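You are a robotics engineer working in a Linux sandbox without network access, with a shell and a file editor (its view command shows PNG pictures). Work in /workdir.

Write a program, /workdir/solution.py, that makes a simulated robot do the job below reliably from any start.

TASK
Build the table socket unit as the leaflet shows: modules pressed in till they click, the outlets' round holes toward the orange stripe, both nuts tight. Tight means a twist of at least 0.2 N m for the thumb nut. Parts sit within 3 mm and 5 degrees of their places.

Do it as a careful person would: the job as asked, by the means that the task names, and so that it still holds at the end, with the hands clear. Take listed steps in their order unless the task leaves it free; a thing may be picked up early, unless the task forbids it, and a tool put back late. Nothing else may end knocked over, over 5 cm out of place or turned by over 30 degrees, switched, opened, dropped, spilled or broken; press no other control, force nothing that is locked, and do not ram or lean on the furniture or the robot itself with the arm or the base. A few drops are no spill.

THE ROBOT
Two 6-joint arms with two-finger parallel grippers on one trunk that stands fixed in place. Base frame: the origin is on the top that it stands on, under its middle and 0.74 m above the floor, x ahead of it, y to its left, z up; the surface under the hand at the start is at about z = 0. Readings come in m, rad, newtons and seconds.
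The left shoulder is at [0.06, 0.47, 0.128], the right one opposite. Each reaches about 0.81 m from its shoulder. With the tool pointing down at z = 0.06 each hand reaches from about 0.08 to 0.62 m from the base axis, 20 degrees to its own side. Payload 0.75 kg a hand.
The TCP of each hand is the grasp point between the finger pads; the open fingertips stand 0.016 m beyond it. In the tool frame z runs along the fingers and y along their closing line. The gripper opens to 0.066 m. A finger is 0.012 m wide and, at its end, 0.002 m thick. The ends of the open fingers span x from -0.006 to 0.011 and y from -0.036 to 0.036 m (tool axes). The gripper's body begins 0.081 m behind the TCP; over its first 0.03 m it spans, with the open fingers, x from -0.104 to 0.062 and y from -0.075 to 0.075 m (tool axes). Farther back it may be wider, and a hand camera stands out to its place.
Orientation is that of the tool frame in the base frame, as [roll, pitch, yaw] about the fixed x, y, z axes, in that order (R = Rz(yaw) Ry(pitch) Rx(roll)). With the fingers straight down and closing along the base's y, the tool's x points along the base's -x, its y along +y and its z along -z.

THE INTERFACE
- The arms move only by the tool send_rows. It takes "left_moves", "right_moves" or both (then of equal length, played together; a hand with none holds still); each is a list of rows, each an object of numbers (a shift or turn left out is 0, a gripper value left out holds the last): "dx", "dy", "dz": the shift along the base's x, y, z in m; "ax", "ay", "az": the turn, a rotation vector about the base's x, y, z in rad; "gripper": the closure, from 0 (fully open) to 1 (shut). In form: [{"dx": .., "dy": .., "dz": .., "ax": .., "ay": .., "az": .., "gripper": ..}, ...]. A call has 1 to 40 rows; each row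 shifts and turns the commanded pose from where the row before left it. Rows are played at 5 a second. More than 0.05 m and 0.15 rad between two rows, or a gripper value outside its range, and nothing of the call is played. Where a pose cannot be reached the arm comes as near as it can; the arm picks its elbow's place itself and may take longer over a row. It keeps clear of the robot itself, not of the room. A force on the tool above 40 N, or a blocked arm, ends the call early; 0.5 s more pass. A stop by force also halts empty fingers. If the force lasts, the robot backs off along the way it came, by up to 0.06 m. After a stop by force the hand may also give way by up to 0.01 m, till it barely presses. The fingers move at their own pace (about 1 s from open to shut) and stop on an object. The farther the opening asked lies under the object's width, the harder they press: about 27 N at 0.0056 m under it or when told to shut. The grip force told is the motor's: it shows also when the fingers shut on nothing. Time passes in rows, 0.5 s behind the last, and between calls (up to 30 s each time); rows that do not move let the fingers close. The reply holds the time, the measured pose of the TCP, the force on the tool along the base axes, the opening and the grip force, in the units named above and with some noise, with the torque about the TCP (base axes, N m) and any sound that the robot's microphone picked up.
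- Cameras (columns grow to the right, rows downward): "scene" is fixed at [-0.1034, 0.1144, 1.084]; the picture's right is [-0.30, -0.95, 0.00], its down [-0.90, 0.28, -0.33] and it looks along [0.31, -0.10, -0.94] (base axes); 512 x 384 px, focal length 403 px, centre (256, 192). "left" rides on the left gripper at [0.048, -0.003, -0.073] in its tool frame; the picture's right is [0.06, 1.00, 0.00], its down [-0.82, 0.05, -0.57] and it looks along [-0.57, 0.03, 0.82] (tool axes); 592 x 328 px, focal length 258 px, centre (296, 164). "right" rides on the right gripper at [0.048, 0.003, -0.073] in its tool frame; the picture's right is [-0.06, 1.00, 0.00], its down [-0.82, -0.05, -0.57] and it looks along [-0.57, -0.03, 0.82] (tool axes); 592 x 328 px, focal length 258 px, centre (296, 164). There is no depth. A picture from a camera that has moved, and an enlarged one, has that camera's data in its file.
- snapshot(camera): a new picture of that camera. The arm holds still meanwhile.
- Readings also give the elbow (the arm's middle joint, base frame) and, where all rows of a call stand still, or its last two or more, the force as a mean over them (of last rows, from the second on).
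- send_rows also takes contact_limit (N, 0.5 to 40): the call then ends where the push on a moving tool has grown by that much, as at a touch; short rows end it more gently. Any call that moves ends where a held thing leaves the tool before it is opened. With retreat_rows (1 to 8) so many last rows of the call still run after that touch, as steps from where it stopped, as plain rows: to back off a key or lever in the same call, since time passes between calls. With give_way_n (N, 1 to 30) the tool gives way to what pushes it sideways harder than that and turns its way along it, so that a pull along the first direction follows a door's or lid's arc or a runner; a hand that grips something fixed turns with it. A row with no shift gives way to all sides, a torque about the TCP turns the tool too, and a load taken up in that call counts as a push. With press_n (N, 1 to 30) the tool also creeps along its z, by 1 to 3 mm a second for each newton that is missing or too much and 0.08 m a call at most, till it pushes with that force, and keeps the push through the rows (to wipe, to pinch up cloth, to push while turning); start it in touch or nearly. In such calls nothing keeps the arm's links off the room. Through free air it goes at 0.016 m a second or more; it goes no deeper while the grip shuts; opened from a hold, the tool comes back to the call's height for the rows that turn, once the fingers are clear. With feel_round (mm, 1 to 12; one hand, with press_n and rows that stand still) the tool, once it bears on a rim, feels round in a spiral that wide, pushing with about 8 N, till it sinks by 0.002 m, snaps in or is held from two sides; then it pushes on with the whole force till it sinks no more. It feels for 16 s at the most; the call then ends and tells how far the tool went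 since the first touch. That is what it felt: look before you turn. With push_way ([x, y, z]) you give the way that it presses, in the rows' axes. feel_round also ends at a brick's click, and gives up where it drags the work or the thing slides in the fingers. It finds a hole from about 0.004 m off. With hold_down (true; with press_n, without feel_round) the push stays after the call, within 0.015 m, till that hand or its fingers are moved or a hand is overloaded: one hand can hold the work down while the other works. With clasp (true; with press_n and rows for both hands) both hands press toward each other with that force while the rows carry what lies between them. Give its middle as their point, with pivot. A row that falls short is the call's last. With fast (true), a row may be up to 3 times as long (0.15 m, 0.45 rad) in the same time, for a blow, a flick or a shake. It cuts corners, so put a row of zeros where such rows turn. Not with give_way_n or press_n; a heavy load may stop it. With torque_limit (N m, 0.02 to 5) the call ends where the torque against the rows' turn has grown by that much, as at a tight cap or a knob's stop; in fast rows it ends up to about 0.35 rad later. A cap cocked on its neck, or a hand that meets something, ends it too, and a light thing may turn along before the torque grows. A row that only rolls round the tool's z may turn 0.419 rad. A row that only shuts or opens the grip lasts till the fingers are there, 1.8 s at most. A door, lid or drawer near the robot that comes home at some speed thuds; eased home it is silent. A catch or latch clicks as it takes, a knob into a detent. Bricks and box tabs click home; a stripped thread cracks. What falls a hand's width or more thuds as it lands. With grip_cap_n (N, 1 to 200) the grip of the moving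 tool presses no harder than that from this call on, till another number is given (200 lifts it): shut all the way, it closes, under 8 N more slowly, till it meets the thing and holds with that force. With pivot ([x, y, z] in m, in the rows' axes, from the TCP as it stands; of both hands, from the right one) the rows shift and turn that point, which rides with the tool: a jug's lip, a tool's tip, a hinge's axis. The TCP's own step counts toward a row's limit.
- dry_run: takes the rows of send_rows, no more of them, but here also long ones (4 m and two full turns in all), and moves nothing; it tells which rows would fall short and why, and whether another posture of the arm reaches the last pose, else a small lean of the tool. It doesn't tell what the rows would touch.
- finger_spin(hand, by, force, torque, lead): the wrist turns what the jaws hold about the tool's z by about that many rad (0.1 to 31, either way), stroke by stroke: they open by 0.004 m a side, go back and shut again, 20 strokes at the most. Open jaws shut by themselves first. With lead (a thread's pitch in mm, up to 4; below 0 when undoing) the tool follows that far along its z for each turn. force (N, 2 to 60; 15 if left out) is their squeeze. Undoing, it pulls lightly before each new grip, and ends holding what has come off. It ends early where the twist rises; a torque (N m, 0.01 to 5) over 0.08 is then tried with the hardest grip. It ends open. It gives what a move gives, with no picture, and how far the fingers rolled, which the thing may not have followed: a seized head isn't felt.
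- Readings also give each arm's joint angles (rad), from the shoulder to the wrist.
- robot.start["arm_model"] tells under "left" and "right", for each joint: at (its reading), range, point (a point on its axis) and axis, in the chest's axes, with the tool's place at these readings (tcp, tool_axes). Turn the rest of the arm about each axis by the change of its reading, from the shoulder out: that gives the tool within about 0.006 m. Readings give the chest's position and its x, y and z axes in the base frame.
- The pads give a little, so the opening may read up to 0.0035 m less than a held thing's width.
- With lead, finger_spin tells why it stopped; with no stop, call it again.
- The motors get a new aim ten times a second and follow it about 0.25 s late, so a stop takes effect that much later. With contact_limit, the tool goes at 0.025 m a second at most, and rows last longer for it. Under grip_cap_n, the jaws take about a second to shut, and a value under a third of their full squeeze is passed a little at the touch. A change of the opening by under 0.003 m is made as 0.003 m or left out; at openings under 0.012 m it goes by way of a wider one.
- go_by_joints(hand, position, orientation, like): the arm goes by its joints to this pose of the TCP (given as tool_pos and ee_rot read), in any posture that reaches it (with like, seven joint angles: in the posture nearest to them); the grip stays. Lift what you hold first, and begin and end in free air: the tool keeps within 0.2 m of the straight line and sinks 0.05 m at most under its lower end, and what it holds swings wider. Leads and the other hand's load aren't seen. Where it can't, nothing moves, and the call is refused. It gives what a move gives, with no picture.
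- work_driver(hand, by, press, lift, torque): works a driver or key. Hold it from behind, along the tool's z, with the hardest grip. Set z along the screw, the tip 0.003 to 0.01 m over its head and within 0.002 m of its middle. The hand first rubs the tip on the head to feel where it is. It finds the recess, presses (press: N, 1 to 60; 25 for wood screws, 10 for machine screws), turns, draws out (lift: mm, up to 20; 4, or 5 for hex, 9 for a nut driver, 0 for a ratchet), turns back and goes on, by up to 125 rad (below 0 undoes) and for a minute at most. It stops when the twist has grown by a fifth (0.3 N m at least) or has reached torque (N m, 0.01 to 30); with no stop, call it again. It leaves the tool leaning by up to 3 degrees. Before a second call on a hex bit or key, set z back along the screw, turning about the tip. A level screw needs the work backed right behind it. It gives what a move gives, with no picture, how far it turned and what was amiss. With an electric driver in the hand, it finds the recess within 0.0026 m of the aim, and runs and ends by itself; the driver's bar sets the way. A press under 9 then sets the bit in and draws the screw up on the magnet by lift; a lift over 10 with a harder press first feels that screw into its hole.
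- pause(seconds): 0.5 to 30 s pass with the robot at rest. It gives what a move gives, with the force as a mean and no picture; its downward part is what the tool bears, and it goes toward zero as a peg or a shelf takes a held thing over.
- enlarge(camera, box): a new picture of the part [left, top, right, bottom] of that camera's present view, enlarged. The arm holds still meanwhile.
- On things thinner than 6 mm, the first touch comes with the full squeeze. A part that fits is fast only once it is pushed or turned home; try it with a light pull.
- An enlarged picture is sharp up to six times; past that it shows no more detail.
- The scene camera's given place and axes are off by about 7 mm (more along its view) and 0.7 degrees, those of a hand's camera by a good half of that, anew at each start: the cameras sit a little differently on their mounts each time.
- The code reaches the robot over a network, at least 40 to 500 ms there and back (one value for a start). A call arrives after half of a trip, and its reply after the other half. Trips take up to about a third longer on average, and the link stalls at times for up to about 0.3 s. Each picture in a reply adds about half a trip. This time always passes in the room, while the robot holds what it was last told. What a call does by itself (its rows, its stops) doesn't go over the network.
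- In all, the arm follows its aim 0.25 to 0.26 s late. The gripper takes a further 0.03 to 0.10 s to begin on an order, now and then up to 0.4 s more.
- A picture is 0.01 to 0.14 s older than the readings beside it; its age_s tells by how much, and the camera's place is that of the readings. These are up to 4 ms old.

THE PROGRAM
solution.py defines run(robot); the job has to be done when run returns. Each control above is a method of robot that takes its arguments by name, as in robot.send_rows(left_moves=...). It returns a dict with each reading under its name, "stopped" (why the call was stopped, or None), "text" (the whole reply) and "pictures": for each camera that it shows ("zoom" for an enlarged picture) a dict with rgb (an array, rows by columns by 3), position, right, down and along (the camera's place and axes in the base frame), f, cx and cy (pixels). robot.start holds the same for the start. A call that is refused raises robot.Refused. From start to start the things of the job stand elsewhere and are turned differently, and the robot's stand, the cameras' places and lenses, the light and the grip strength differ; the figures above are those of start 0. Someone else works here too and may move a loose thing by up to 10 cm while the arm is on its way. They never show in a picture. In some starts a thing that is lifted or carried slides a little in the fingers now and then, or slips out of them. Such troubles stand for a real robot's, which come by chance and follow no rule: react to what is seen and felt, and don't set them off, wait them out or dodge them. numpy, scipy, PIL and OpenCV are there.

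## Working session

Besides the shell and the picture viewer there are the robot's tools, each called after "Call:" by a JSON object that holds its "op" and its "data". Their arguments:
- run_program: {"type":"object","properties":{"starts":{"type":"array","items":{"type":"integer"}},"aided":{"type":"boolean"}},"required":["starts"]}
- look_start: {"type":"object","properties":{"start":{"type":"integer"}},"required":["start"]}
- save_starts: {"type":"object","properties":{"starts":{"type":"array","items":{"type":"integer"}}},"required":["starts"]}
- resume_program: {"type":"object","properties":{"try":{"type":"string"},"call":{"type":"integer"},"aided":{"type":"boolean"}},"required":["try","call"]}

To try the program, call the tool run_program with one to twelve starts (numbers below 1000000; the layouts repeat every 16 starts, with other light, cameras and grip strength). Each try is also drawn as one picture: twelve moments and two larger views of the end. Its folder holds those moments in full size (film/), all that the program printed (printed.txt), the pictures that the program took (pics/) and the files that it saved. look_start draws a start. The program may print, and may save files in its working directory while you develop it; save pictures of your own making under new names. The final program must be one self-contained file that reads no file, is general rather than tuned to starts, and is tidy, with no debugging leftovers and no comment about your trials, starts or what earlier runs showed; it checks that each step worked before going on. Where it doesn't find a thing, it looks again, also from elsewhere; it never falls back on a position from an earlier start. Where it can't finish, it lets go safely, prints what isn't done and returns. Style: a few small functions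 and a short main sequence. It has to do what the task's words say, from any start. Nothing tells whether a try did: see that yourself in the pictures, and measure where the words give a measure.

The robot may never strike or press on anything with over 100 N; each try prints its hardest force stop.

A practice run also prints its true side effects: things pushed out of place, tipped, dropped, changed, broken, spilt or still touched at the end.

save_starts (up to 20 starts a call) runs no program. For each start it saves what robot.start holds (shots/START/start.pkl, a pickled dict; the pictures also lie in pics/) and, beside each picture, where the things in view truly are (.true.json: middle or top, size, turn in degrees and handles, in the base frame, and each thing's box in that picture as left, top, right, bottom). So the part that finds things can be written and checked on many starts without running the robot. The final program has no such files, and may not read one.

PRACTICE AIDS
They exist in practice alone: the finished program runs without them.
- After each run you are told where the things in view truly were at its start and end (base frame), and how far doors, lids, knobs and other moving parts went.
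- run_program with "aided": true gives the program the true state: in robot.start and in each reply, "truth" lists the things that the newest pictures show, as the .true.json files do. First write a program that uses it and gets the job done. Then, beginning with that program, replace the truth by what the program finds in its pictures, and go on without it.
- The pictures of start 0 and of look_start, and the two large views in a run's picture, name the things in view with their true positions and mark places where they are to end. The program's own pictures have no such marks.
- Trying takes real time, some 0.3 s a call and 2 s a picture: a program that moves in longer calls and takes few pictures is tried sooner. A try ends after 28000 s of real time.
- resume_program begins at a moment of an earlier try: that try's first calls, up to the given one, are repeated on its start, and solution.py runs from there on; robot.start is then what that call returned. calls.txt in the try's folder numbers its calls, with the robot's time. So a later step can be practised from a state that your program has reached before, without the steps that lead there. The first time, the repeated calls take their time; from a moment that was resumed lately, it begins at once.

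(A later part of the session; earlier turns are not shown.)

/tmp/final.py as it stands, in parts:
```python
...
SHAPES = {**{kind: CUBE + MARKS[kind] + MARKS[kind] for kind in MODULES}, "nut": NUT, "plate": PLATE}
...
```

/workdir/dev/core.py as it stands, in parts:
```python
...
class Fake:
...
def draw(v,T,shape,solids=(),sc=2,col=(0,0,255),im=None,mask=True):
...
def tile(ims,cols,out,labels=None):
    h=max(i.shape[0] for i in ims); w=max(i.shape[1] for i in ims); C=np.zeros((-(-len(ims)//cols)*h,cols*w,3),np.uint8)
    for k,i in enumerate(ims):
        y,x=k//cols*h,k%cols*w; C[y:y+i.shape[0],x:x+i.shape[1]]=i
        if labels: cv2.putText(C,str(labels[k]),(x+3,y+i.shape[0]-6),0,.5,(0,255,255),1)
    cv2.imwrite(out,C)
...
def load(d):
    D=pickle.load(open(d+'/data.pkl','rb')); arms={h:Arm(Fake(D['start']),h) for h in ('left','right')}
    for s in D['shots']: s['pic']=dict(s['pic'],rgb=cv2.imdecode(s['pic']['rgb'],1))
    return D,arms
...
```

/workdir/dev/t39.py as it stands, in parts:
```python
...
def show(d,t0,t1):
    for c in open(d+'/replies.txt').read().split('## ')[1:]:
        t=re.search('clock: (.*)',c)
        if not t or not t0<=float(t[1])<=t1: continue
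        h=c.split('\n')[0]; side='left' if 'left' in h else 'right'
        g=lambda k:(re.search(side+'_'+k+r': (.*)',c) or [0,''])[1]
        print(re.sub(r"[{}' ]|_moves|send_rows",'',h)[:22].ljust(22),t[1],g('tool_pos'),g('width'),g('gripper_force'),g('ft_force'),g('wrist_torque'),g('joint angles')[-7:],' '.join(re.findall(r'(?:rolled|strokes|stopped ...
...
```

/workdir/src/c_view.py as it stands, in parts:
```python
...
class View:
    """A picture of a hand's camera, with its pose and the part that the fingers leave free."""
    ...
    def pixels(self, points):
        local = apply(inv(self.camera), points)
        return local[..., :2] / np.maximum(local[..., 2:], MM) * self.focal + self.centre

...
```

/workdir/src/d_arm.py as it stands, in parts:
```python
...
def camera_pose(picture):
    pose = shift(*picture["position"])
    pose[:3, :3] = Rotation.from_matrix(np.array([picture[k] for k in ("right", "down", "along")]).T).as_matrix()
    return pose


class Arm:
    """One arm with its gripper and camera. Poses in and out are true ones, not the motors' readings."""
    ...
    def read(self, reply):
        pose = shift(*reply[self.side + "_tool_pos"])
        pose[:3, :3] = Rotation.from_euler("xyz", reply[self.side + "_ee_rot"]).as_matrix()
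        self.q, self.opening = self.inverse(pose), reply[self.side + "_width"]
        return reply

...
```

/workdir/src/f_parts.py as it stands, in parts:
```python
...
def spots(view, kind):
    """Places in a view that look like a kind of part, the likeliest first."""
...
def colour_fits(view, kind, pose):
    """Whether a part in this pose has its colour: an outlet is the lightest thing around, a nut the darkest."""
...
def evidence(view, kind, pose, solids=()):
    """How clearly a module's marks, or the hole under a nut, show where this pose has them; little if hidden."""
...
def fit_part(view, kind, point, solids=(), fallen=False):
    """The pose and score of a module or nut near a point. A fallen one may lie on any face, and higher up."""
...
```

Call:
{"op": "run_program", "data": {"starts": [400,401,402,403,404,405,406,407,408,409,410,411]}}

```text
start 400: the program ran to its end; ended at 1466 s after 478 calls; force stops 0; side effects: none; picture: runs/047_start400/film.png
truly, at the start (base frame, m): socket housing middle [0.212, -0.028, 0.038], turned -90.0 degrees; face plate middle [0.373, -0.028, 0.03], turned -90.0 degrees; fuse module middle [0.35, -0.365, 0.027], turned 158.0 degrees; outlet module middle [0.197, 0.269, 0.027], turned -39.0 degrees; outlet module middle [0.275, -0.238, 0.027], turned -98.0 degrees; outlet module middle [0.217, 0.353, 0.024], turned -162.0 degrees; charger module middle [0.132, -0.287, 0.025], turned 176.0 degrees; video module middle [0.318, 0.31, 0.027], turned 109.0 degrees; network module middle [0.323, 0.183, 0.027], turned -136.0 degrees; audio module middle [0.244, -0.384, 0.027], turned 99.0 degrees; thumb nut middle [0.131, 0.259, 0.014], turned 167.0 degrees; thumb nut middle [0.439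, -0.274, 0.018], turned -166.0 degrees; socket kit board middle [0.29, -0.028, 0.009], turned -90.0 degrees; socket unit leaflet middle [0.559, -0.018, 0.133], turned -91.0 degrees
truly, at the end (base frame, m): socket housing middle [0.21, -0.029, 0.038], turned -90.0 degrees; face plate middle [0.21, -0.029, 0.062], turned -90.0 degrees; fuse module middle [0.184, 0.049, 0.041], turned 180.0 degrees; outlet module middle [0.184, -0.055, 0.041], turned -90.0 degrees; outlet module middle [0.184, -0.003, 0.041], turned -90.0 degrees; outlet module middle [0.183, -0.106, 0.042], turned -90.0 degrees; charger module middle [0.236, 0.049, 0.041], turned -90.0 degrees; video module middle [0.236, -0.003, 0.041], turned -90.0 degrees; network module middle [0.236, -0.055, 0.041], turned 90.0 degrees; audio module middle [0.235, -0.107, 0.041], turned 180.0 degrees; thumb nut middle [0.21, 0.093, 0.066], turned -131.0 degrees; thumb nut middle [0.209, -0.151, 0.066], turned -15.0 degrees
Mishap: the fuse is no longer where it was
The socket unit is built.

start 401: the program ran to its end; ended at 1490 s after 482 calls; force stops 0; side effects: none; picture: runs/047_start401/film.png
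truly, at the start (base frame, m): socket housing middle [0.262, 0.022, 0.038], turned -90.0 degrees; face plate middle [0.423, 0.022, 0.03], turned -90.0 degrees; fuse module middle [0.22, -0.251, 0.027], turned -9.0 degrees; outlet module middle [0.252, 0.215, 0.027], turned 115.0 degrees; outlet module middle [0.325, -0.188, 0.027], turned -98.0 degrees; outlet module middle [0.432, 0.32, 0.027], turned 67.0 degrees; charger module middle [0.449, -0.305, 0.027], turned 69.0 degrees; video module middle [0.278, 0.401, 0.025], turned -75.0 degrees; network module middle [0.325, 0.232, 0.027], turned -104.0 degrees; audio module middle [0.332, -0.298, 0.027], turned 113.0 degrees; thumb nut middle [0.345, 0.367, 0.018], turned 105.0 degrees; thumb nut middle [0.468, -0.201, 0.018], turned 53.0 degrees; socket kit board middle [0.34, 0.022, 0.009], turned -90.0 degrees; socket unit leaflet middle [0.616, 0.045, 0.133], turned -89.0 degrees
truly, at the end (base frame, m): socket housing middle [0.259, 0.016, 0.038], turned -89.0 degrees; face plate middle [0.259, 0.016, 0.062], turned 91.0 degrees; fuse module middle [0.232, 0.094, 0.041], turned 90.0 degrees; outlet module middle [0.233, 0.042, 0.041], turned -89.0 degrees; outlet module middle [0.233, -0.01, 0.041], turned -89.0 degrees; outlet module middle [0.234, -0.062, 0.041], turned -89.0 degrees; charger module middle [0.284, 0.095, 0.041], turned 91.0 degrees; video module middle [0.285, 0.043, 0.041], turned 91.0 degrees; network module middle [0.285, -0.009, 0.041], turned 91.0 degrees; audio module middle [0.286, -0.061, 0.041], turned -179.0 degrees; thumb nut middle [0.257, 0.138, 0.066], turned 165.0 degrees; thumb nut middle [0.261, -0.106, 0.066], turned -131.0 degrees
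The socket unit is built.

start 402: the program ran to its end; ended at 1391 s after 467 calls; force stops 0; side effects: none; picture: runs/047_start402/film.png
truly, at the start (base frame, m): socket housing middle [0.26, 0.02, 0.038], turned -89.0 degrees; face plate middle [0.421, 0.024, 0.03], turned -89.0 degrees; fuse module middle [0.202, -0.345, 0.027], turned 174.0 degrees; outlet module middle [0.233, 0.23, 0.027], turned -5.0 degrees; outlet module middle [0.365, -0.161, 0.027], turned 153.0 degrees; outlet module middle [0.469, 0.297, 0.027], turned 126.0 degrees; charger module middle [0.177, -0.193, 0.023], turned 97.0 degrees; video module middle [0.206, 0.345, 0.027], turned -124.0 degrees; network module middle [0.351, 0.236, 0.027], turned 110.0 degrees; audio module middle [0.342, -0.344, 0.027], turned 102.0 degrees; thumb nut middle [0.4, 0.38, 0.018], turned 42.0 degrees; thumb nut middle [0.457, -0.275, 0.018], turned -3.0 degrees; socket kit board middle [0.338, 0.022, 0.009], turned -89.0 degrees; socket unit leaflet middle [0.623, 0.0, 0.133], turned -90.0 degrees
truly, at the end (base frame, m): socket housing middle [0.256, 0.018, 0.038], turned -88.0 degrees; face plate middle [0.256, 0.018, 0.062], turned 92.0 degrees; fuse module middle [0.227, 0.095, 0.041], turned 91.0 degrees; outlet module middle [0.229, 0.043, 0.041], turned -88.0 degrees; outlet module middle [0.231, -0.009, 0.041], turned -88.0 degrees; outlet module middle [0.233, -0.061, 0.041], turned -88.0 degrees; charger module middle [0.279, 0.097, 0.041], turned -88.0 degrees; video module middle [0.281, 0.045, 0.041], turned 92.0 degrees; network module middle [0.283, -0.007, 0.041], turned -88.0 degrees; audio module middle [0.285, -0.059, 0.041], turned -178.0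 degrees; thumb nut middle [0.252, 0.14, 0.066], turned 78.0 degrees; thumb nut middle [0.26, -0.104, 0.066], turned 100.0 degrees
The socket unit is built.

start 403: the program ran to its end; ended at 1379 s after 493 calls; force stops 0; side effects: none; picture: runs/047_start403/film.png
truly, at the start (base frame, m): socket housing middle [0.191, 0.014, 0.036], turned -83.0 degrees; face plate middle [0.423, 0.022, 0.03], turned -90.0 degrees; fuse module middle [0.309, -0.338, 0.027], turned -14.0 degrees; outlet module middle [0.438, 0.316, 0.027], turned 74.0 degrees; outlet module middle [0.41, -0.173, 0.027], turned 178.0 degrees; outlet module middle [0.32, 0.383, 0.027], turned 136.0 degrees; charger module middle [0.174, -0.24, 0.023], turned -94.0 degrees; video module middle [0.249, 0.302, 0.027], turned -90.0 degrees; network module middle [0.31, 0.224, 0.027], turned -77.0 degrees; audio module middle [0.319, -0.25, 0.027], turned 131.0 degrees; thumb nut middle [0.499, 0.286, 0.014], turned 26.0 degrees; thumb nut middle [0.442, -0.23, 0.018], turned 2.0 degrees; socket kit board middle [0.34, 0.022, 0.009], turned -90.0 degrees; socket unit leaflet middle [0.615, 0.029, 0.133], turned -89.0 degrees
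truly, at the end (base frame, m): socket housing middle [0.184, 0.014, 0.035], turned -84.0 degrees; face plate middle [0.181, 0.014, 0.059], turned 96.0 degrees; fuse module middle [0.15, 0.089, 0.035], turned -84.0 degrees; outlet module middle [0.167, -0.066, 0.037], turned -84.0 degrees; outlet module middle [0.156, 0.037, 0.036], turned -84.0 degrees; outlet module middle [0.161, -0.015, 0.036], turned -84.0 degrees; charger module middle [0.202, 0.094, 0.04], turned 96.0 degrees; video module middle [0.207, 0.042, 0.041], turned -84.0 degrees; network module middle [0.213, -0.009, 0.041], turned 96.0 degrees; audio module middle [0.218, -0.061, 0.042], turned -174.0 degrees; thumb nut middle [0.169, 0.135, 0.062], turned -38.0 degrees; thumb nut middle [0.194, -0.107, 0.064], turned -158.0 degrees
The socket unit is built.

start 404: the program ran to its end; ended at 1709 s after 443 calls; force stops 0; side effects: none; picture: runs/047_start404/film.png
truly, at the start (base frame, m): socket housing middle [0.22, 0.022, 0.038], turned -77.0 degrees; face plate middle [0.423, 0.022, 0.03], turned -90.0 degrees; fuse module middle [0.181, -0.257, 0.025], turned 31.0 degrees; outlet module middle [0.237, 0.406, 0.024], turned -81.0 degrees; outlet module middle [0.45, -0.162, 0.027], turned -20.0 degrees; outlet module middle [0.333, 0.385, 0.027], turned 0.0 degrees; charger module middle [0.194, -0.331, 0.027], turned -130.0 degrees; video module middle [0.196, 0.329, 0.027], turned 22.0 degrees; network module middle [0.408, 0.22, 0.027], turned -171.0 degrees; audio module middle [0.271, -0.365, 0.023], turned -96.0 degrees; thumb nut middle [0.445, 0.333, 0.018], turned 89.0 degrees; thumb nut middle [0.428, -0.329, 0.018], turned 150.0 degrees;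 socket kit board middle [0.34, 0.022, 0.009], turned -90.0 degrees; socket unit leaflet middle [0.607, -0.032, 0.133], turned -91.0 degrees
truly, at the end (base frame, m): socket housing middle [0.22, 0.022, 0.038], turned -77.0 degrees; face plate middle [0.423, 0.022, 0.03], turned -90.0 degrees; fuse module middle [0.181, -0.257, 0.025], turned 30.0 degrees; outlet module middle [0.237, 0.406, 0.024], turned -82.0 degrees; outlet module middle [0.45, -0.162, 0.027], turned -20.0 degrees; outlet module middle [0.333, 0.385, 0.027], turned 0.0 degrees; charger module middle [0.228, 0.104, 0.041], turned 103.0 degrees; video module middle [0.24, 0.053, 0.041], turned -77.0 degrees; network module middle [0.408, 0.22, 0.027], turned -171.0 degrees; audio module middle [0.271, -0.365, 0.023], turned -96.0 degrees; thumb nut middle [0.428, -0.329, 0.018], turned 150.0 degrees
Mishap: no loose network is to be seen
Mishap: no loose network is to be seen
Mishap: no loose network is to be seen
Mishap: no loose network is to be seen
Mishap: no loose network is to be seen
Mishap: no loose network is to be seen
Mishap: no loose network is to be seen
Mishap: no loose network is to be seen
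Mishap: no loose network is to be seen
Mishap: no loose network is to be seen
Not built in: network, audio, fuse, outlet, outlet, outlet, plate, nut, nut.

start 405: the program ran to its end; ended at 1318 s after 456 calls; force stops 0; side effects: none; picture: runs/047_start405/film.png
truly, at the start (base frame, m): socket housing middle [0.262, 0.022, 0.038], turned -90.0 degrees; face plate middle [0.423, 0.022, 0.03], turned -90.0 degrees; fuse module middle [0.251, -0.172, 0.027], turned 91.0 degrees; outlet module middle [0.367, 0.303, 0.027], turned 15.0 degrees; outlet module middle [0.382, -0.157, 0.027], turned -167.0 degrees; outlet module middle [0.224, 0.402, 0.025], turned -176.0 degrees; charger module middle [0.429, -0.226, 0.027], turned -175.0 degrees; video module middle [0.184, 0.311, 0.026], turned -26.0 degrees; network module middle [0.349, 0.198, 0.027], turned 176.0 degrees; audio module middle [0.372, -0.359, 0.025], turned -163.0 degrees; thumb nut middle [0.486, 0.286, 0.018], turned -136.0 degrees; thumb nut middle [0.377, -0.212, 0.018], turned -176.0 degrees; socket kit board middle [0.34, 0.022, 0.009], turned -90.0 degrees; socket unit leaflet middle [0.605, -0.02, 0.133], turned -89.0 degrees
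truly, at the end (base frame, m): socket housing middle [0.262, 0.021, 0.038], turned -90.0 degrees; face plate middle [0.262, 0.021, 0.062], turned 90.0 degrees; fuse module middle [0.236, 0.099, 0.041], turned 0.0 degrees; outlet module middle [0.235, -0.005, 0.041], turned -90.0 degrees; outlet module middle [0.236, 0.047, 0.041], turned -90.0 degrees; outlet module middle [0.235, -0.057, 0.041], turned -91.0 degrees; charger module middle [0.288, 0.099, 0.041], turned -90.0 degrees; video module middle [0.288, 0.047, 0.041], turned -90.0 degrees; network module middle [0.287, -0.005, 0.041], turned -90.0 degrees; audio module middle [0.287, -0.057, 0.041], turned -90.0 degrees; thumb nut middle [0.262, 0.143, 0.066], turned 47.0 degrees; thumb nut middle [0.261, -0.101, 0.066], turned 77.0 degrees
The socket unit is built.

start 406: the program ran to its end; ended at 1339 s after 472 calls; force stops 0; side effects: none; picture: runs/047_start406/film.png
truly, at the start (base frame, m): socket housing middle [0.196, -0.057, 0.036], turned -97.0 degrees; face plate middle [0.425, -0.091, 0.03], turned -90.0 degrees; fuse module middle [0.273, -0.376, 0.027], turned -162.0 degrees; outlet module middle [0.323, 0.22, 0.027], turned 10.0 degrees; outlet module middle [0.351, -0.275, 0.027], turned -131.0 degrees; outlet module middle [0.416, 0.207, 0.027], turned 162.0 degrees; charger module middle [0.35, -0.416, 0.027], turned 169.0 degrees; video module middle [0.198, 0.227, 0.027], turned 161.0 degrees; network module middle [0.328, 0.119, 0.027], turned -104.0 degrees; audio module middle [0.273, -0.457, 0.027], turned 75.0 degrees; thumb nut middle [0.394, 0.266, 0.018], turned -93.0 degrees; thumb nut middle [0.254, -0.278, 0.018], turned 178.0 degrees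; socket kit board middle [0.342, -0.091, 0.009], turned -90.0 degrees
truly, at the end (base frame, m): socket housing middle [0.186, -0.058, 0.035], turned -96.0 degrees; face plate middle [0.183, -0.058, 0.059], turned 84.0 degrees; fuse module middle [0.167, 0.023, 0.037], turned -96.0 degrees; outlet module middle [0.162, -0.029, 0.036], turned -96.0 degrees; outlet module middle [0.157, -0.081, 0.036], turned -96.0 degrees; outlet module middle [0.152, -0.133, 0.035], turned -96.0 degrees; charger module middle [0.219, 0.017, 0.042], turned -96.0 degrees; video module middle [0.214, -0.034, 0.041], turned -96.0 degrees; network module middle [0.208, -0.086, 0.041], turned 84.0 degrees; audio module middle [0.203, -0.138, 0.04], turned 84.0 degrees; thumb nut middle [0.195, 0.064, 0.064], turned -18.0 degrees; thumb nut middle [0.171, -0.179, 0.062], turned 69.0 degrees; socket kit board middle [0.342, -0.091, 0.009], turned -90.0 degrees
The socket unit is built.

start 407: the program ran to its end; ended at 1413 s after 480 calls; force stops 0; side effects: none; picture: runs/047_start407/film.png
truly, at the start (base frame, m): socket housing middle [0.191, 0.018, 0.036], turned -77.0 degrees; face plate middle [0.423, 0.022, 0.03], turned -90.0 degrees; fuse module middle [0.204, -0.342, 0.027], turned 48.0 degrees; outlet module middle [0.21, 0.302, 0.027], turned 159.0 degrees; outlet module middle [0.392, -0.192, 0.027], turned 92.0 degrees; outlet module middle [0.298, 0.345, 0.027], turned -10.0 degrees; charger module middle [0.298, -0.268, 0.027], turned -30.0 degrees; video module middle [0.375, 0.406, 0.024], turned -142.0 degrees; network module middle [0.365, 0.228, 0.027], turned 12.0 degrees; audio module middle [0.469, -0.237, 0.027], turned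 88.0 degrees; thumb nut middle [0.468, 0.242, 0.018], turned 180.0 degrees; thumb nut middle [0.202, -0.228, 0.018], turned -144.0 degrees; socket kit board middle [0.34, 0.022, 0.009], turned -90.0 degrees; socket unit leaflet middle [0.611, 0.065, 0.133], turned -89.0 degrees
truly, at the end (base frame, m): socket housing middle [0.189, 0.016, 0.036], turned -78.0 degrees; face plate middle [0.186, 0.016, 0.06], turned 102.0 degrees; fuse module middle [0.147, 0.087, 0.035], turned -78.0 degrees; outlet module middle [0.158, 0.036, 0.036], turned -78.0 degrees; outlet module middle [0.169, -0.015, 0.037], turned -78.0 degrees; outlet module middle [0.179, -0.065, 0.038], turned -78.0 degrees; charger module middle [0.198, 0.098, 0.041], turned -78.0 degrees; video module middle [0.208, 0.047, 0.041], turned 102.0 degrees; network module middle [0.219, -0.004, 0.042], turned -78.0 degrees; audio module middle [0.23, -0.055, 0.043], turned 12.0 degrees; thumb nut middle [0.161, 0.136, 0.062], turned -107.0 degrees; thumb nut middle [0.211, -0.103, 0.066], turned 119.0 degrees
The socket unit is built.

start 408: the program ran to its end; ended at 1535 s after 467 calls; force stops 0; side effects: none; picture: runs/047_start408/film.png
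truly, at the start (base frame, m): socket housing middle [0.262, 0.022, 0.038], turned -90.0 degrees; face plate middle [0.423, 0.022, 0.03], turned -90.0 degrees; fuse module middle [0.191, -0.176, 0.027], turned -95.0 degrees; outlet module middle [0.176, 0.239, 0.024], turned 16.0 degrees; outlet module middle [0.319, -0.174, 0.027], turned 23.0 degrees; outlet module middle [0.284, 0.405, 0.024], turned 114.0 degrees; charger module middle [0.472, -0.206, 0.027], turned -111.0 degrees; video module middle [0.178, 0.363, 0.024], turned -10.0 degrees; network module middle [0.325, 0.232, 0.027], turned -104.0 degrees; audio module middle [0.197, -0.363, 0.024], turned 66.0 degrees; thumb nut middle [0.411, 0.291, 0.018], turned -90.0 degrees; thumb nut middle [0.415, -0.307, 0.018], turned 109.0 degrees; socket kit board middle [0.34, 0.022, 0.009], turned -90.0 degrees; socket unit leaflet middle [0.615, 0.022, 0.133], turned -90.0 degrees
truly, at the end (base frame, m): socket housing middle [0.259, 0.02, 0.038], turned -89.0 degrees; face plate middle [0.259, 0.021, 0.062], turned 91.0 degrees; fuse module middle [0.232, 0.098, 0.041], turned 0.0 degrees; outlet module middle [0.233, 0.046, 0.041], turned -89.0 degrees; outlet module middle [0.233, -0.006, 0.041], turned -89.0 degrees; outlet module middle [0.234, -0.058, 0.041], turned -90.0 degrees; charger module middle [0.284, 0.098, 0.041], turned -90.0 degrees; video module middle [0.285, 0.046, 0.041], turned 91.0 degrees; network module middle [0.285, -0.006, 0.041], turned 91.0 degrees; audio module middle [0.286, -0.058, 0.041], turned -180.0 degrees; thumb nut middle [0.258, 0.142, 0.066], turned -44.0 degrees; thumb nut middle [0.26, -0.102, 0.066], turned -162.0 degrees
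The socket unit is built.

start 409: the program ran to its end; ended at 1432 s after 517 calls; force stops 0; side effects: none; picture: runs/047_start409/film.png
truly, at the start (base frame, m): socket housing middle [0.262, -0.078, 0.038], turned -90.0 degrees; face plate middle [0.423, -0.078, 0.03], turned -90.0 degrees; fuse module middle [0.181, -0.373, 0.025], turned 128.0 degrees; outlet module middle [0.233, 0.181, 0.027], turned 131.0 degrees; outlet module middle [0.325, -0.288, 0.027], turned -98.0 degrees; outlet module middle [0.268, 0.269, 0.027], turned -133.0 degrees; charger module middle [0.317, -0.408, 0.027], turned -50.0 degrees; video module middle [0.173, 0.275, 0.023], turned 1.0 degrees; network module middle [0.354, 0.125, 0.027], turned -25.0 degrees; audio module middle [0.391, -0.443, 0.027], turned 20.0 degrees; thumb nut middle [0.294, 0.1, 0.018], turned 3.0 degrees; thumb nut middle [0.5, -0.332, 0.014], turned -170.0 degrees
truly, at the end (base frame, m): socket housing middle [0.26, -0.079, 0.038], turned -89.0 degrees; face plate middle [0.259, -0.079, 0.062], turned -89.0 degrees; fuse module middle [0.232, -0.001, 0.041], turned -90.0 degrees; outlet module middle [0.233, -0.053, 0.041], turned -89.0 degrees; outlet module middle [0.234, -0.105, 0.041], turned -89.0 degrees; outlet module middle [0.235, -0.157, 0.041], turned -89.0 degrees; charger module middle [0.284, 0.0, 0.041], turned -89.0 degrees; video module middle [0.285, -0.052, 0.041], turned 91.0 degrees; network module middle [0.286, -0.104, 0.041], turned 91.0 degrees; audio module middle [0.287, -0.156, 0.041], turned 91.0 degrees; thumb nut middle [0.258, 0.043, 0.066], turned 44.0 degrees; thumb nut middle [0.262, -0.2, 0.066], turned -100.0 degrees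; socket kit board middle [0.34, -0.079, 0.009], turned -90.0 degrees
Mishap: the nut is no longer where it was
Mishap: the nut is no longer where it was
Mishap: the nut is no longer where it was
Mishap: the nut is no longer where it was
Mishap: the nut has to be taken anew
The socket unit is built.

start 410: the program ran to its end; ended at 1367 s after 470 calls; force stops 0; side effects: none; picture: runs/047_start410/film.png
truly, at the start (base frame, m): socket housing middle [0.252, 0.005, 0.038], turned -91.0 degrees; face plate middle [0.413, 0.001, 0.03], turned -91.0 degrees; fuse module middle [0.286, -0.342, 0.027], turned 72.0 degrees; outlet module middle [0.277, 0.211, 0.027], turned -87.0 degrees; outlet module middle [0.336, -0.181, 0.027], turned 68.0 degrees; outlet module middle [0.224, 0.383, 0.026], turned -64.0 degrees; charger module middle [0.212, -0.204, 0.027], turned -116.0 degrees; video module middle [0.177, 0.279, 0.025], turned -55.0 degrees; network module middle [0.466, 0.188, 0.027], turned -10.0 degrees; audio module middle [0.442, -0.221, 0.027], turned -114.0 degrees; thumb nut middle [0.31, 0.363, 0.018], turned 100.0 degrees; thumb nut middle [0.387, -0.349, 0.018], turned 97.0 degrees; socket kit board middle [0.33, 0.003, 0.009], turned -91.0 degrees; socket unit leaflet middle [0.615, 0.022, 0.133], turned -90.0 degrees
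truly, at the end (base frame, m): socket housing middle [0.25, -0.003, 0.038], turned -91.0 degrees; face plate middle [0.25, -0.003, 0.062], turned 89.0 degrees; fuse module middle [0.225, 0.076, 0.041], turned 88.0 degrees; outlet module middle [0.224, 0.024, 0.041], turned -91.0 degrees; outlet module middle [0.223, -0.028, 0.041], turned -91.0 degrees; outlet module middle [0.222, -0.08, 0.041], turned -91.0 degrees; charger module middle [0.277, 0.075, 0.041], turned 88.0 degrees; video module middle [0.276, 0.023, 0.041], turned -91.0 degrees; network module middle [0.275, -0.029, 0.041], turned 89.0 degrees; audio module middle [0.274, -0.081, 0.041], turned 89.0 degrees; thumb nut middle [0.252, 0.119, 0.066], turned 165.0 degrees; thumb nut middle [0.247, -0.125, 0.066], turned -71.0 degrees
The socket unit is built.

start 411: the program ran to its end; ended at 1602 s after 538 calls; force stops 0; side effects: none; picture: runs/047_start411/film.png
truly, at the start (base frame, m): socket housing middle [0.262, -0.028, 0.038], turned -90.0 degrees; face plate middle [0.423, -0.028, 0.03], turned -90.0 degrees; fuse module middle [0.232, -0.354, 0.027], turned 34.0 degrees; outlet module middle [0.179, 0.338, 0.025], turned -139.0 degrees; outlet module middle [0.315, -0.222, 0.027], turned 44.0 degrees; outlet module middle [0.365, 0.354, 0.024], turned -5.0 degrees; charger module middle [0.242, -0.266, 0.027], turned -16.0 degrees; video module middle [0.437, 0.293, 0.027], turned -138.0 degrees; network module middle [0.403, 0.156, 0.027], turned -10.0 degrees; audio module middle [0.348, -0.299, 0.027], turned -133.0 degrees; thumb nut middle [0.297, 0.328, 0.018], turned 154.0 degrees; thumb nut middle [0.428, -0.331, 0.018], turned -75.0 degrees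; socket kit board middle [0.34, -0.028, 0.009], turned -90.0 degrees; socket unit leaflet middle [0.612, -0.002, 0.133], turned -88.0 degrees
truly, at the end (base frame, m): socket housing middle [0.259, -0.032, 0.038], turned -90.0 degrees; face plate middle [0.259, -0.031, 0.062], turned -90.0 degrees; fuse module middle [0.233, 0.047, 0.041], turned 0.0 degrees; outlet module middle [0.233, -0.057, 0.041], turned -90.0 degrees; outlet module middle [0.233, -0.005, 0.041], turned -90.0 degrees; outlet module middle [0.233, -0.109, 0.041], turned -90.0 degrees; charger module middle [0.285, 0.046, 0.041], turned 90.0 degrees; video module middle [0.285, -0.006, 0.041], turned 90.0 degrees; network module middle [0.285, -0.058, 0.041], turned -90.0 degrees; audio module middle [0.284, -0.11, 0.041], turned -90.0 degrees; thumb nut middle [0.26, 0.09, 0.066], turned -137.0 degrees; thumb nut middle [0.258, -0.154, 0.066], turned -89.0 degrees
Mishap: stopped in row 3 (right hand): the held thing left the tool; the commanded pose is now the measured one
Mishap: stopped in row 5 (right hand): the held thing left the tool; the commanded pose is now the measured one
Mishap: stopped in row 4 (left hand): the held thing left the tool; the commanded pose is now the measured one
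The socket unit is built.
```

```bash
cd /workdir; ls runs/047_start404 runs/047_start404/pics | head -30; ls runs/047_start404/pics | wc -l; cat dev/core.py; cat dev/tv.py; cat src/y_dev.py
```

```text
runs/047_start404:
calls.txt
film
film.png
pics
printed.txt
solution.py

runs/047_start404/pics:
000_left.json
000_left.png
000_right.json
000_right.png
000_scene.json
000_scene.png
004_left.json
004_left.png
006_right.json
006_right.png
009_left.json
009_left.png
011_left.json
011_left.png
014_left.json
014_left.png
016_left.json
016_left.png
019_left.json
019_left.png
023_right.json
386
import glob,os,pickle,sys
for f in sorted(glob.glob('/workdir/src/[a-y]_*.py')): exec(compile(open(f).read(),f,'exec'))
class Fake:
    def __init__(s,start): s.start=start
def draw(v,T,shape,solids=(),sc=2,col=(0,0,255),im=None,mask=True):
    if im is None:
        rgb=v.rgb.copy()
        im=cv2.resize(rgb,None,fx=sc,fy=sc,interpolation=cv2.INTER_CUBIC)[...,::-1].copy()
        if mask:
            cs,_=cv2.findContours(cv2.resize(v.free,None,fx=sc,fy=sc,interpolation=0),cv2.RETR_LIST,cv2.CHAIN_APPROX_SIMPLE); cv2.drawContours(im,cs,-1,(255,0,255),1)
    if shape is not None:
        e=v.visible(T,shape,solids)
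        if len(e):
            px,n,ok=v.match(T,e,2); u=v.project(T,e)[0]; ok&=norm(px-u,axis=1)<1
            for p,o in zip(u,ok): cv2.circle(im,tuple(np.round((p+.5)*sc-.5).astype(int).tolist()),1,(0,255,0) if o else col,-1)
    return im
def tile(ims,cols,out,labels=None):
    h=max(i.shape[0] for i in ims); w=max(i.shape[1] for i in ims); C=np.zeros((-(-len(ims)//cols)*h,cols*w,3),np.uint8)
    for k,i in enumerate(ims):
        y,x=k//cols*h,k%cols*w; C[y:y+i.shape[0],x:x+i.shape[1]]=i
        if labels: cv2.putText(C,str(labels[k]),(x+3,y+i.shape[0]-6),0,.5,(0,255,255),1)
    cv2.imwrite(out,C)
np.set_printoptions(precision=2,suppress=True,linewidth=170)

def load(d):
    D=pickle.load(open(d+'/data.pkl','rb')); arms={h:Arm(Fake(D['start']),h) for h in ('left','right')}
    for s in D['shots']: s['pic']=dict(s['pic'],rgb=cv2.imdecode(s['pic']['rgb'],1))
    return D,arms
def view(arms,s,mask=True):
    a=arms[s['side']]; a.q=s['q']; a.opening=s['opening']
    return View(s['pic'],a.pose@a.mount,a.pose,a.opening if mask else None)
def prep(d,verbose=False):
    D,arms=load(d); sight=[]; H=None
    for h in arms:
        S=[s for s in D['shots'] if s['side']==h]
        a=arms[h]; r=[]
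        for s in S[:2]:
            v=view(arms,s,False); T,sc=best_fit(v,fingertips(a.opening),[a.pose]*3,spread(3,.3)); r.append((sc,inv(T)@v.camera))
        a.rough_mount=a.mount=max(r,key=lambda x:x[0])[1]
        v=view(arms,S[3]); n=0
        for g in ([] if H is None else [H])+list(scan(v,HOUSING,.047)):
            T,sc=fit_grid(v,HOUSING,g); n+=1
            if sc>.7: break
        log=[n,round(sc,2)]
        sight.append((a,a.q,inv(v.camera)@T)); H=calibrate(sight,T)
        for s in S[4:9]:
            v=view(arms,s); T,sc=fit_grid(v,HOUSING,H); log.append((round(norm(show(inv(H)@T)[:3])),round(sc,2)))
            sight.append((a,a.q,inv(v.camera)@T)); H=calibrate(sight,H)
        if verbose: print('  ',h,str(log).replace('np.float64',''))
    return D,arms,H
def cal(d):
    if not os.path.exists(d+'/cal2.pkl'):
        D,arms,H=prep(d); pickle.dump(({h:(a.zero,a.mount) for h,a in arms.items()},H),open(d+'/cal2.pkl','wb'))
    D,arms=load(d); c,H=pickle.load(open(d+'/cal2.pkl','rb'))
    for h,a in arms.items(): a.zero,a.mount=c[h]
    return D,arms,H
def views(d):
    out={}
    with open(d+'/views.pkl','rb') as f:
        while True:
            try: s=pickle.load(f)
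            except EOFError: break
            v=View(dict(rgb=cv2.imdecode(s['png'],1),f=s['f'],cx=s.get('c',(296,164))[0],cy=s.get('c',(296,164))[1]),s['camera'],s['tool'],s['opening']); v.s=s; out[s['n']]=v
    return out

def at(d,times):
    cl={}
    for l in open(d+'/replies.txt'):
        if l.startswith('##'): n=int(l.split()[1])
        if l.startswith('clock'): cl[n]=float(l.split()[1])
    V=views(d); return [V[min(V,key=lambda k:abs(cl.get(k-1,0)-t))] for t in times]
exec(open('/workdir/dev/core.py').read())
V=views(sys.argv[1]); ns=[int(a) for a in sys.argv[2:]] or list(V)[-4:]
ns=[list(V)[n] if n<0 else n for n in ns]
tile([draw(V[n],None,None,sc=1,mask=False) for n in ns],2,'/tmp/a.png',ns)
import pickle as _pk
np.set_printoptions(precision=2,suppress=True,linewidth=200)
_LOGF=[None]; _CLOCK=[0]; _VIEWS=[]
def show(T): v=vector_of(T); return np.r_[v[:3]*1e3,np.degrees(v[3:])]
def log(*a):
    if _LOGF[0]: print(f'[{_CLOCK[0]:.0f}]',*a,file=_LOGF[0],flush=True)
class Spy:
    def __init__(s,robot):
        s._r=robot; s.start=robot.start; s.Refused=robot.Refused; _LOGF[0]=open('log.txt','w'); s.n=0; s.calls=open('replies.txt','w'); s.truth={}
    def __getattr__(s,name):
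        def f(**kw):
            r=getattr(s._r,name)(**kw); s.n+=1; _CLOCK[0]=r.get('clock',_CLOCK[0]); s.last=r
            print('##',s.n,name,{k:(len(v) if 'moves' in k else v) for k,v in kw.items()},file=s.calls)
            print(r['text'],file=s.calls,flush=True)
            extra=[l for l in r['text'].split('\n') if l and not l.startswith(('left_','right_','clock','chest','left joints','right joints'))]
            if name not in('snapshot','enlarge') and extra: log('  #',s.n,name,' | '.join(extra)[:400])
            return r
        return f
_look=Arm.look
def _spy_look(self,at_fingers=False):
    v=_look(self,at_fingers)
    if _LOGF[0]:
        _VIEWS.append(dict(n=self.robot.n,side=self.side,camera=v.camera,tool=v.tool,opening=self.opening,q=self.q,f=v.focal,png=cv2.imencode('.png',v.rgb)[1]))
        with open('views.pkl','ab') as f: _pk.dump(_VIEWS.pop(),f)
    return v
Arm.look=_spy_look

def dump(bench,tag):
    _pk.dump(dict(arms={a.side:(a.zero,a.mount,a.leaflet,a.lag,a.load) for a in bench.arms},housing=bench.housing,plate=bench.plate,loose=bench.loose,fitted=bench.fitted,board=bench.board,n=bench.robot.n),open(f'state_{tag}.pkl','wb'))
def restore(robot,path):
    S=_pk.load(open(path,'rb')); now=robot.start; robot.start=_pk.load(open('/workdir/shots/1/start.pkl','rb')); bench=Bench(robot)
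    reply=robot.pause(seconds=.5)
    for a in bench.arms: a.zero,a.mount,a.leaflet,a.lag,a.load=S['arms'][a.side]; a.read(reply)
    if 'board' not in S: S['board']=np.r_[S['arms']['left'][2]-[.163,0],S['board_top']]
    for k in ('housing','plate','loose','fitted','board'): setattr(bench,k,S[k])
    return bench
```

View /workdir/runs/047_start404/film.png

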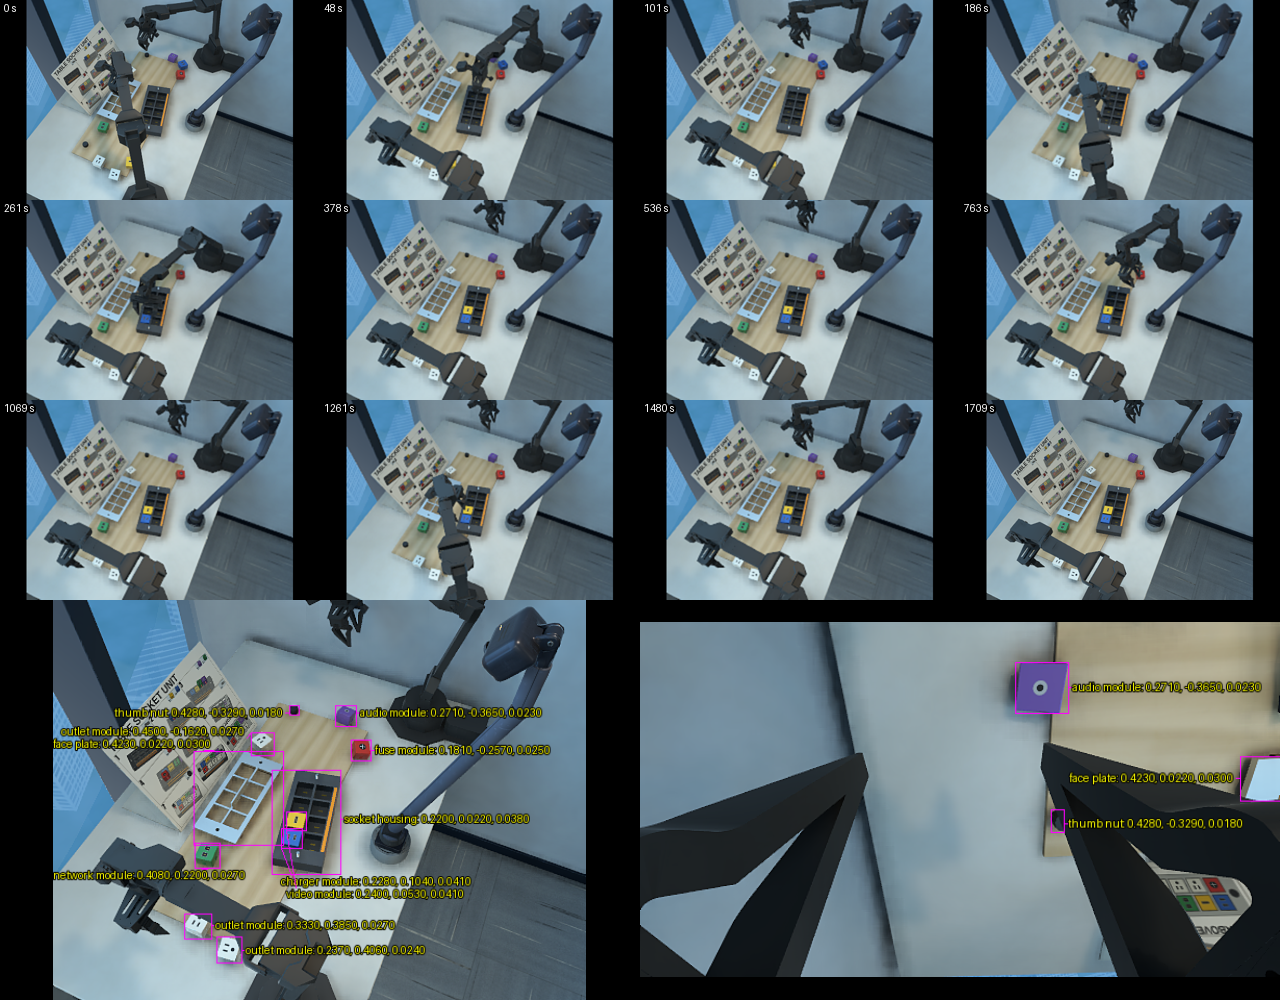

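```bash
cd /workdir && cat runs/047_start404/pics/023_right.json; echo; head -5 runs/047_start404/calls.txt | cut -c1-300; cat > dev/t42.py <<'EOF'
exec(open('/workdir/dev/core.py').read())
import json
from PIL import Image
def raw(d):
    out={}
    for f in sorted(glob.glob(d+'/pics/*_left.json')+glob.glob(d+'/pics/*_right.json')):
        j=json.load(open(f)); j['rgb']=np.array(Image.open(f[:-5]+'.png').convert('RGB'))
        out[int(os.path.basename(f)[:3])]=(j,'left' if 'left' in f else 'right')
    return out
MOUNT={}
def rawview(j,side,opening=0.066):
    if side not in MOUNT:
        st=pickle.load(open('/workdir/shots/1/start.pkl','rb')); MOUNT[side]=Arm(Fake(st),side).mount
    cam=camera_pose(j); return View(j,cam,cam@inv(MOUNT[side]),opening)
if __name__=='__main__':
    R=raw(sys.argv[1]); p=np.array(eval(sys.argv[2])); kind=sys.argv[3]; ims=[];lab=[]
    for n,(j,side) in R.items():
        v=rawview(j,side); u=v.pixels(p[None])[0]
        if 30<u[0]<560 and 20<u[1]<300 and v.free[int(u[1]),int(u[0])]:
            ims.append(draw(v,None,None,sc=1,mask=False)); lab.append(n)
            print(n,side,u,round(norm(v.camera[:3,3]-p),3),[s for s in spots(v,kind)])
        if len(ims)==8: break
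    tile(ims,2,'/tmp/a.png',lab)
EOF
python dev/t42.py runs/047_start404 '[0.408,0.22,0.045]' network
```

```text
{"position": [0.1435, -0.044, 0.3135], "right": [0.0538, 0.9983, -0.0219], "down": [0.8885, -0.0377, 0.4573], "along": [0.4557, -0.0441, -0.889], "f": 257.9, "cx": 296.0, "cy": 164.0, "age_s": 0.036}
1 2.9 s send_rows
2 6.4 s send_rows
3 6.5 s snapshot
4 8.9 s send_rows
5 9.0 s snapshot
9 left [400.58 247.93] 0.417 [array([0.39, 0.19, 0.04])]
28 right [225.76 198.83] 0.443 [array([0.41, 0.2 , 0.04])]
42 right [545.14 106.23] 0.405 [array([0.42, 0.22, 0.04])]
60 left [184.74 236.57] 0.368 [array([0.42, 0.21, 0.04])]
63 left [279.87 217.87] 0.313 [array([0.41, 0.2 , 0.04])]
66 left [342.56 278.67] 0.369 [array([0.4 , 0.19, 0.04])]
69 left [459.31 129.24] 0.343 [array([0.4 , 0.2 , 0.04])]
113 left [377.   291.62] 0.321 [array([0.39, 0.2 , 0.04])]
```

View /tmp/a.png

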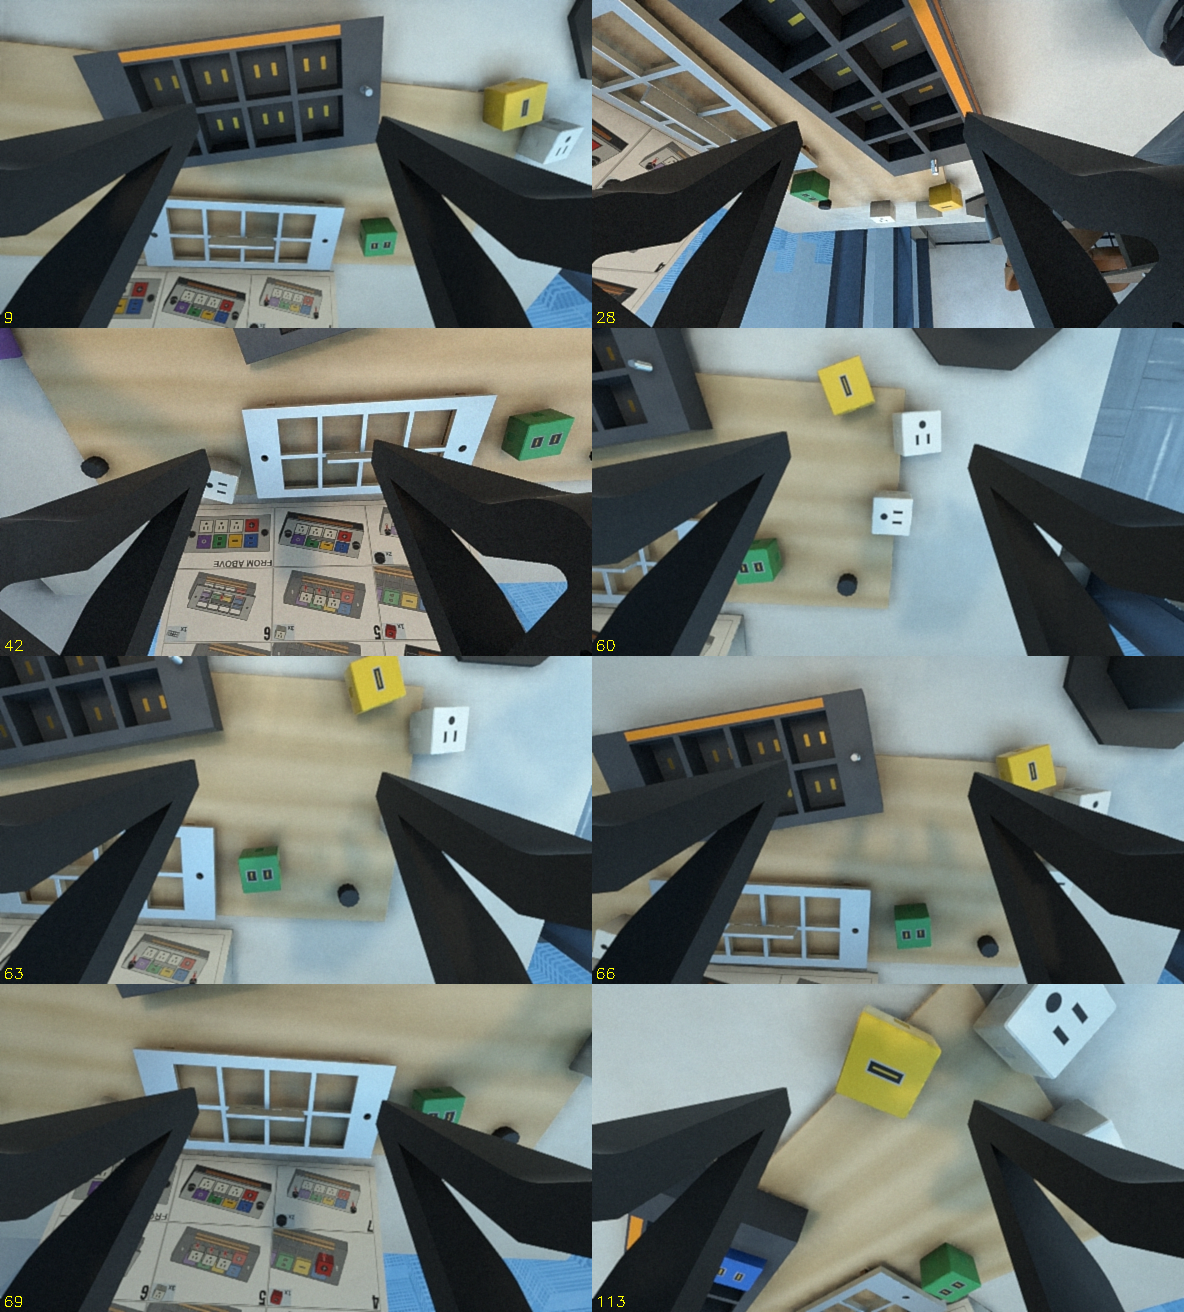

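```bash
cd /workdir && cat > dev/t43.py <<'EOF'
__name__='x'
exec(open('/workdir/dev/t42.py').read())
R=raw(sys.argv[1]); p=np.array(eval(sys.argv[2])); kind=sys.argv[3]; ims=[];lab=[]
for n,(j,side) in R.items():
    if n>int(sys.argv[4]): break
    v=rawview(j,side); u=v.pixels(p[None])[0]
    if 30<u[0]<560 and 20<u[1]<300 and v.free[int(u[1]),int(u[0])] and n>50:
        for s in spots(v,kind)[:1]:
            T,sc=fit_part(v,kind,s,(),n>150)
            print(n,side,round(norm(v.camera[:3,3]-p),3),show(T),round(sc,2),colour_fits(v,kind,T),round(evidence(v,kind,T),2))
            c=v.pixels(T[None,:3,3])[0].astype(int)*4; im=draw(v,T,SHAPES[kind],sc=4,mask=False)
            im=cv2.copyMakeBorder(im,200,200,200,200,0); ims.append(im[c[1]:c[1]+400,c[0]:c[0]+400]); lab.append(n)
tile(ims[:12],4,'/tmp/a.png',lab)
EOF
python dev/t43.py runs/047_start404 '[0.408,0.22,0.045]' network 250
```

```text
60 left 0.368 [ 411.77  188.78   47.58   -0.14   -2.26 -173.49] 0.66 True 0.3
63 left 0.313 [ 407.94  196.51   48.93    0.5    -9.79 -175.12] 0.91 True 0.7
66 left 0.369 [ 407.84  192.21   45.53   -2.27   -5.83 -174.56] 0.94 True 0.72
69 left 0.343 [ 413.32  200.22   45.1    -0.54   -1.13 -174.63] 0.79 True 0.3
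113 left 0.321 [ 393.2   205.77   58.56    2.75   -9.19 -173.62] 0.66 True 0.66
169 left 0.381 [417.21 171.17  25.16  57.73  76.49 -62.71] 0.68 True 0.3
171 left 0.324 [ 407.87  195.35   48.47   -0.66   -5.69 -174.16] 0.94 True 0.68
174 left 0.363 [ 407.78  192.58   45.3    -1.38   -3.99 -173.62] 0.93 True 0.73
176 left 0.346 [ 419.26  203.11   41.56   -0.78   -3.07 -175.59] 0.87 True 0.74
193 right 0.406 [ 414.95  222.92   45.77   -2.68    1.95 -173.65] 0.91 True 0.69
210 left 0.324 [406.71 195.39  50.96  -3.72  -0.16   5.23] 0.92 True 0.68
212 left 0.363 [406.72 192.22  47.11  -3.11   0.97   5.84] 0.93 True 0.7
214 left 0.328 [ 415.73  206.03   38.62   -1.3    -3.42 -174.84] 0.84 True 0.73
228 right 0.406 [ 415.24  223.41   47.01   -2.66    2.2  -173.72] 0.93 True 0.77
242 left 0.378 [416.46 171.44  25.9   59.63  73.27 -62.14] 0.68 True 0.3
244 left 0.327 [ 407.45  194.63   49.2    -1.06   -5.31 -174.32] 0.93 True 0.7
246 left 0.384 [ 407.82  191.74   44.31   -1.8    -4.44 -173.57] 0.92 True 0.79
249 left 0.345 [ 414.8   201.71   43.08   -1.61   -5.   -175.37] 0.8 True 0.73
```

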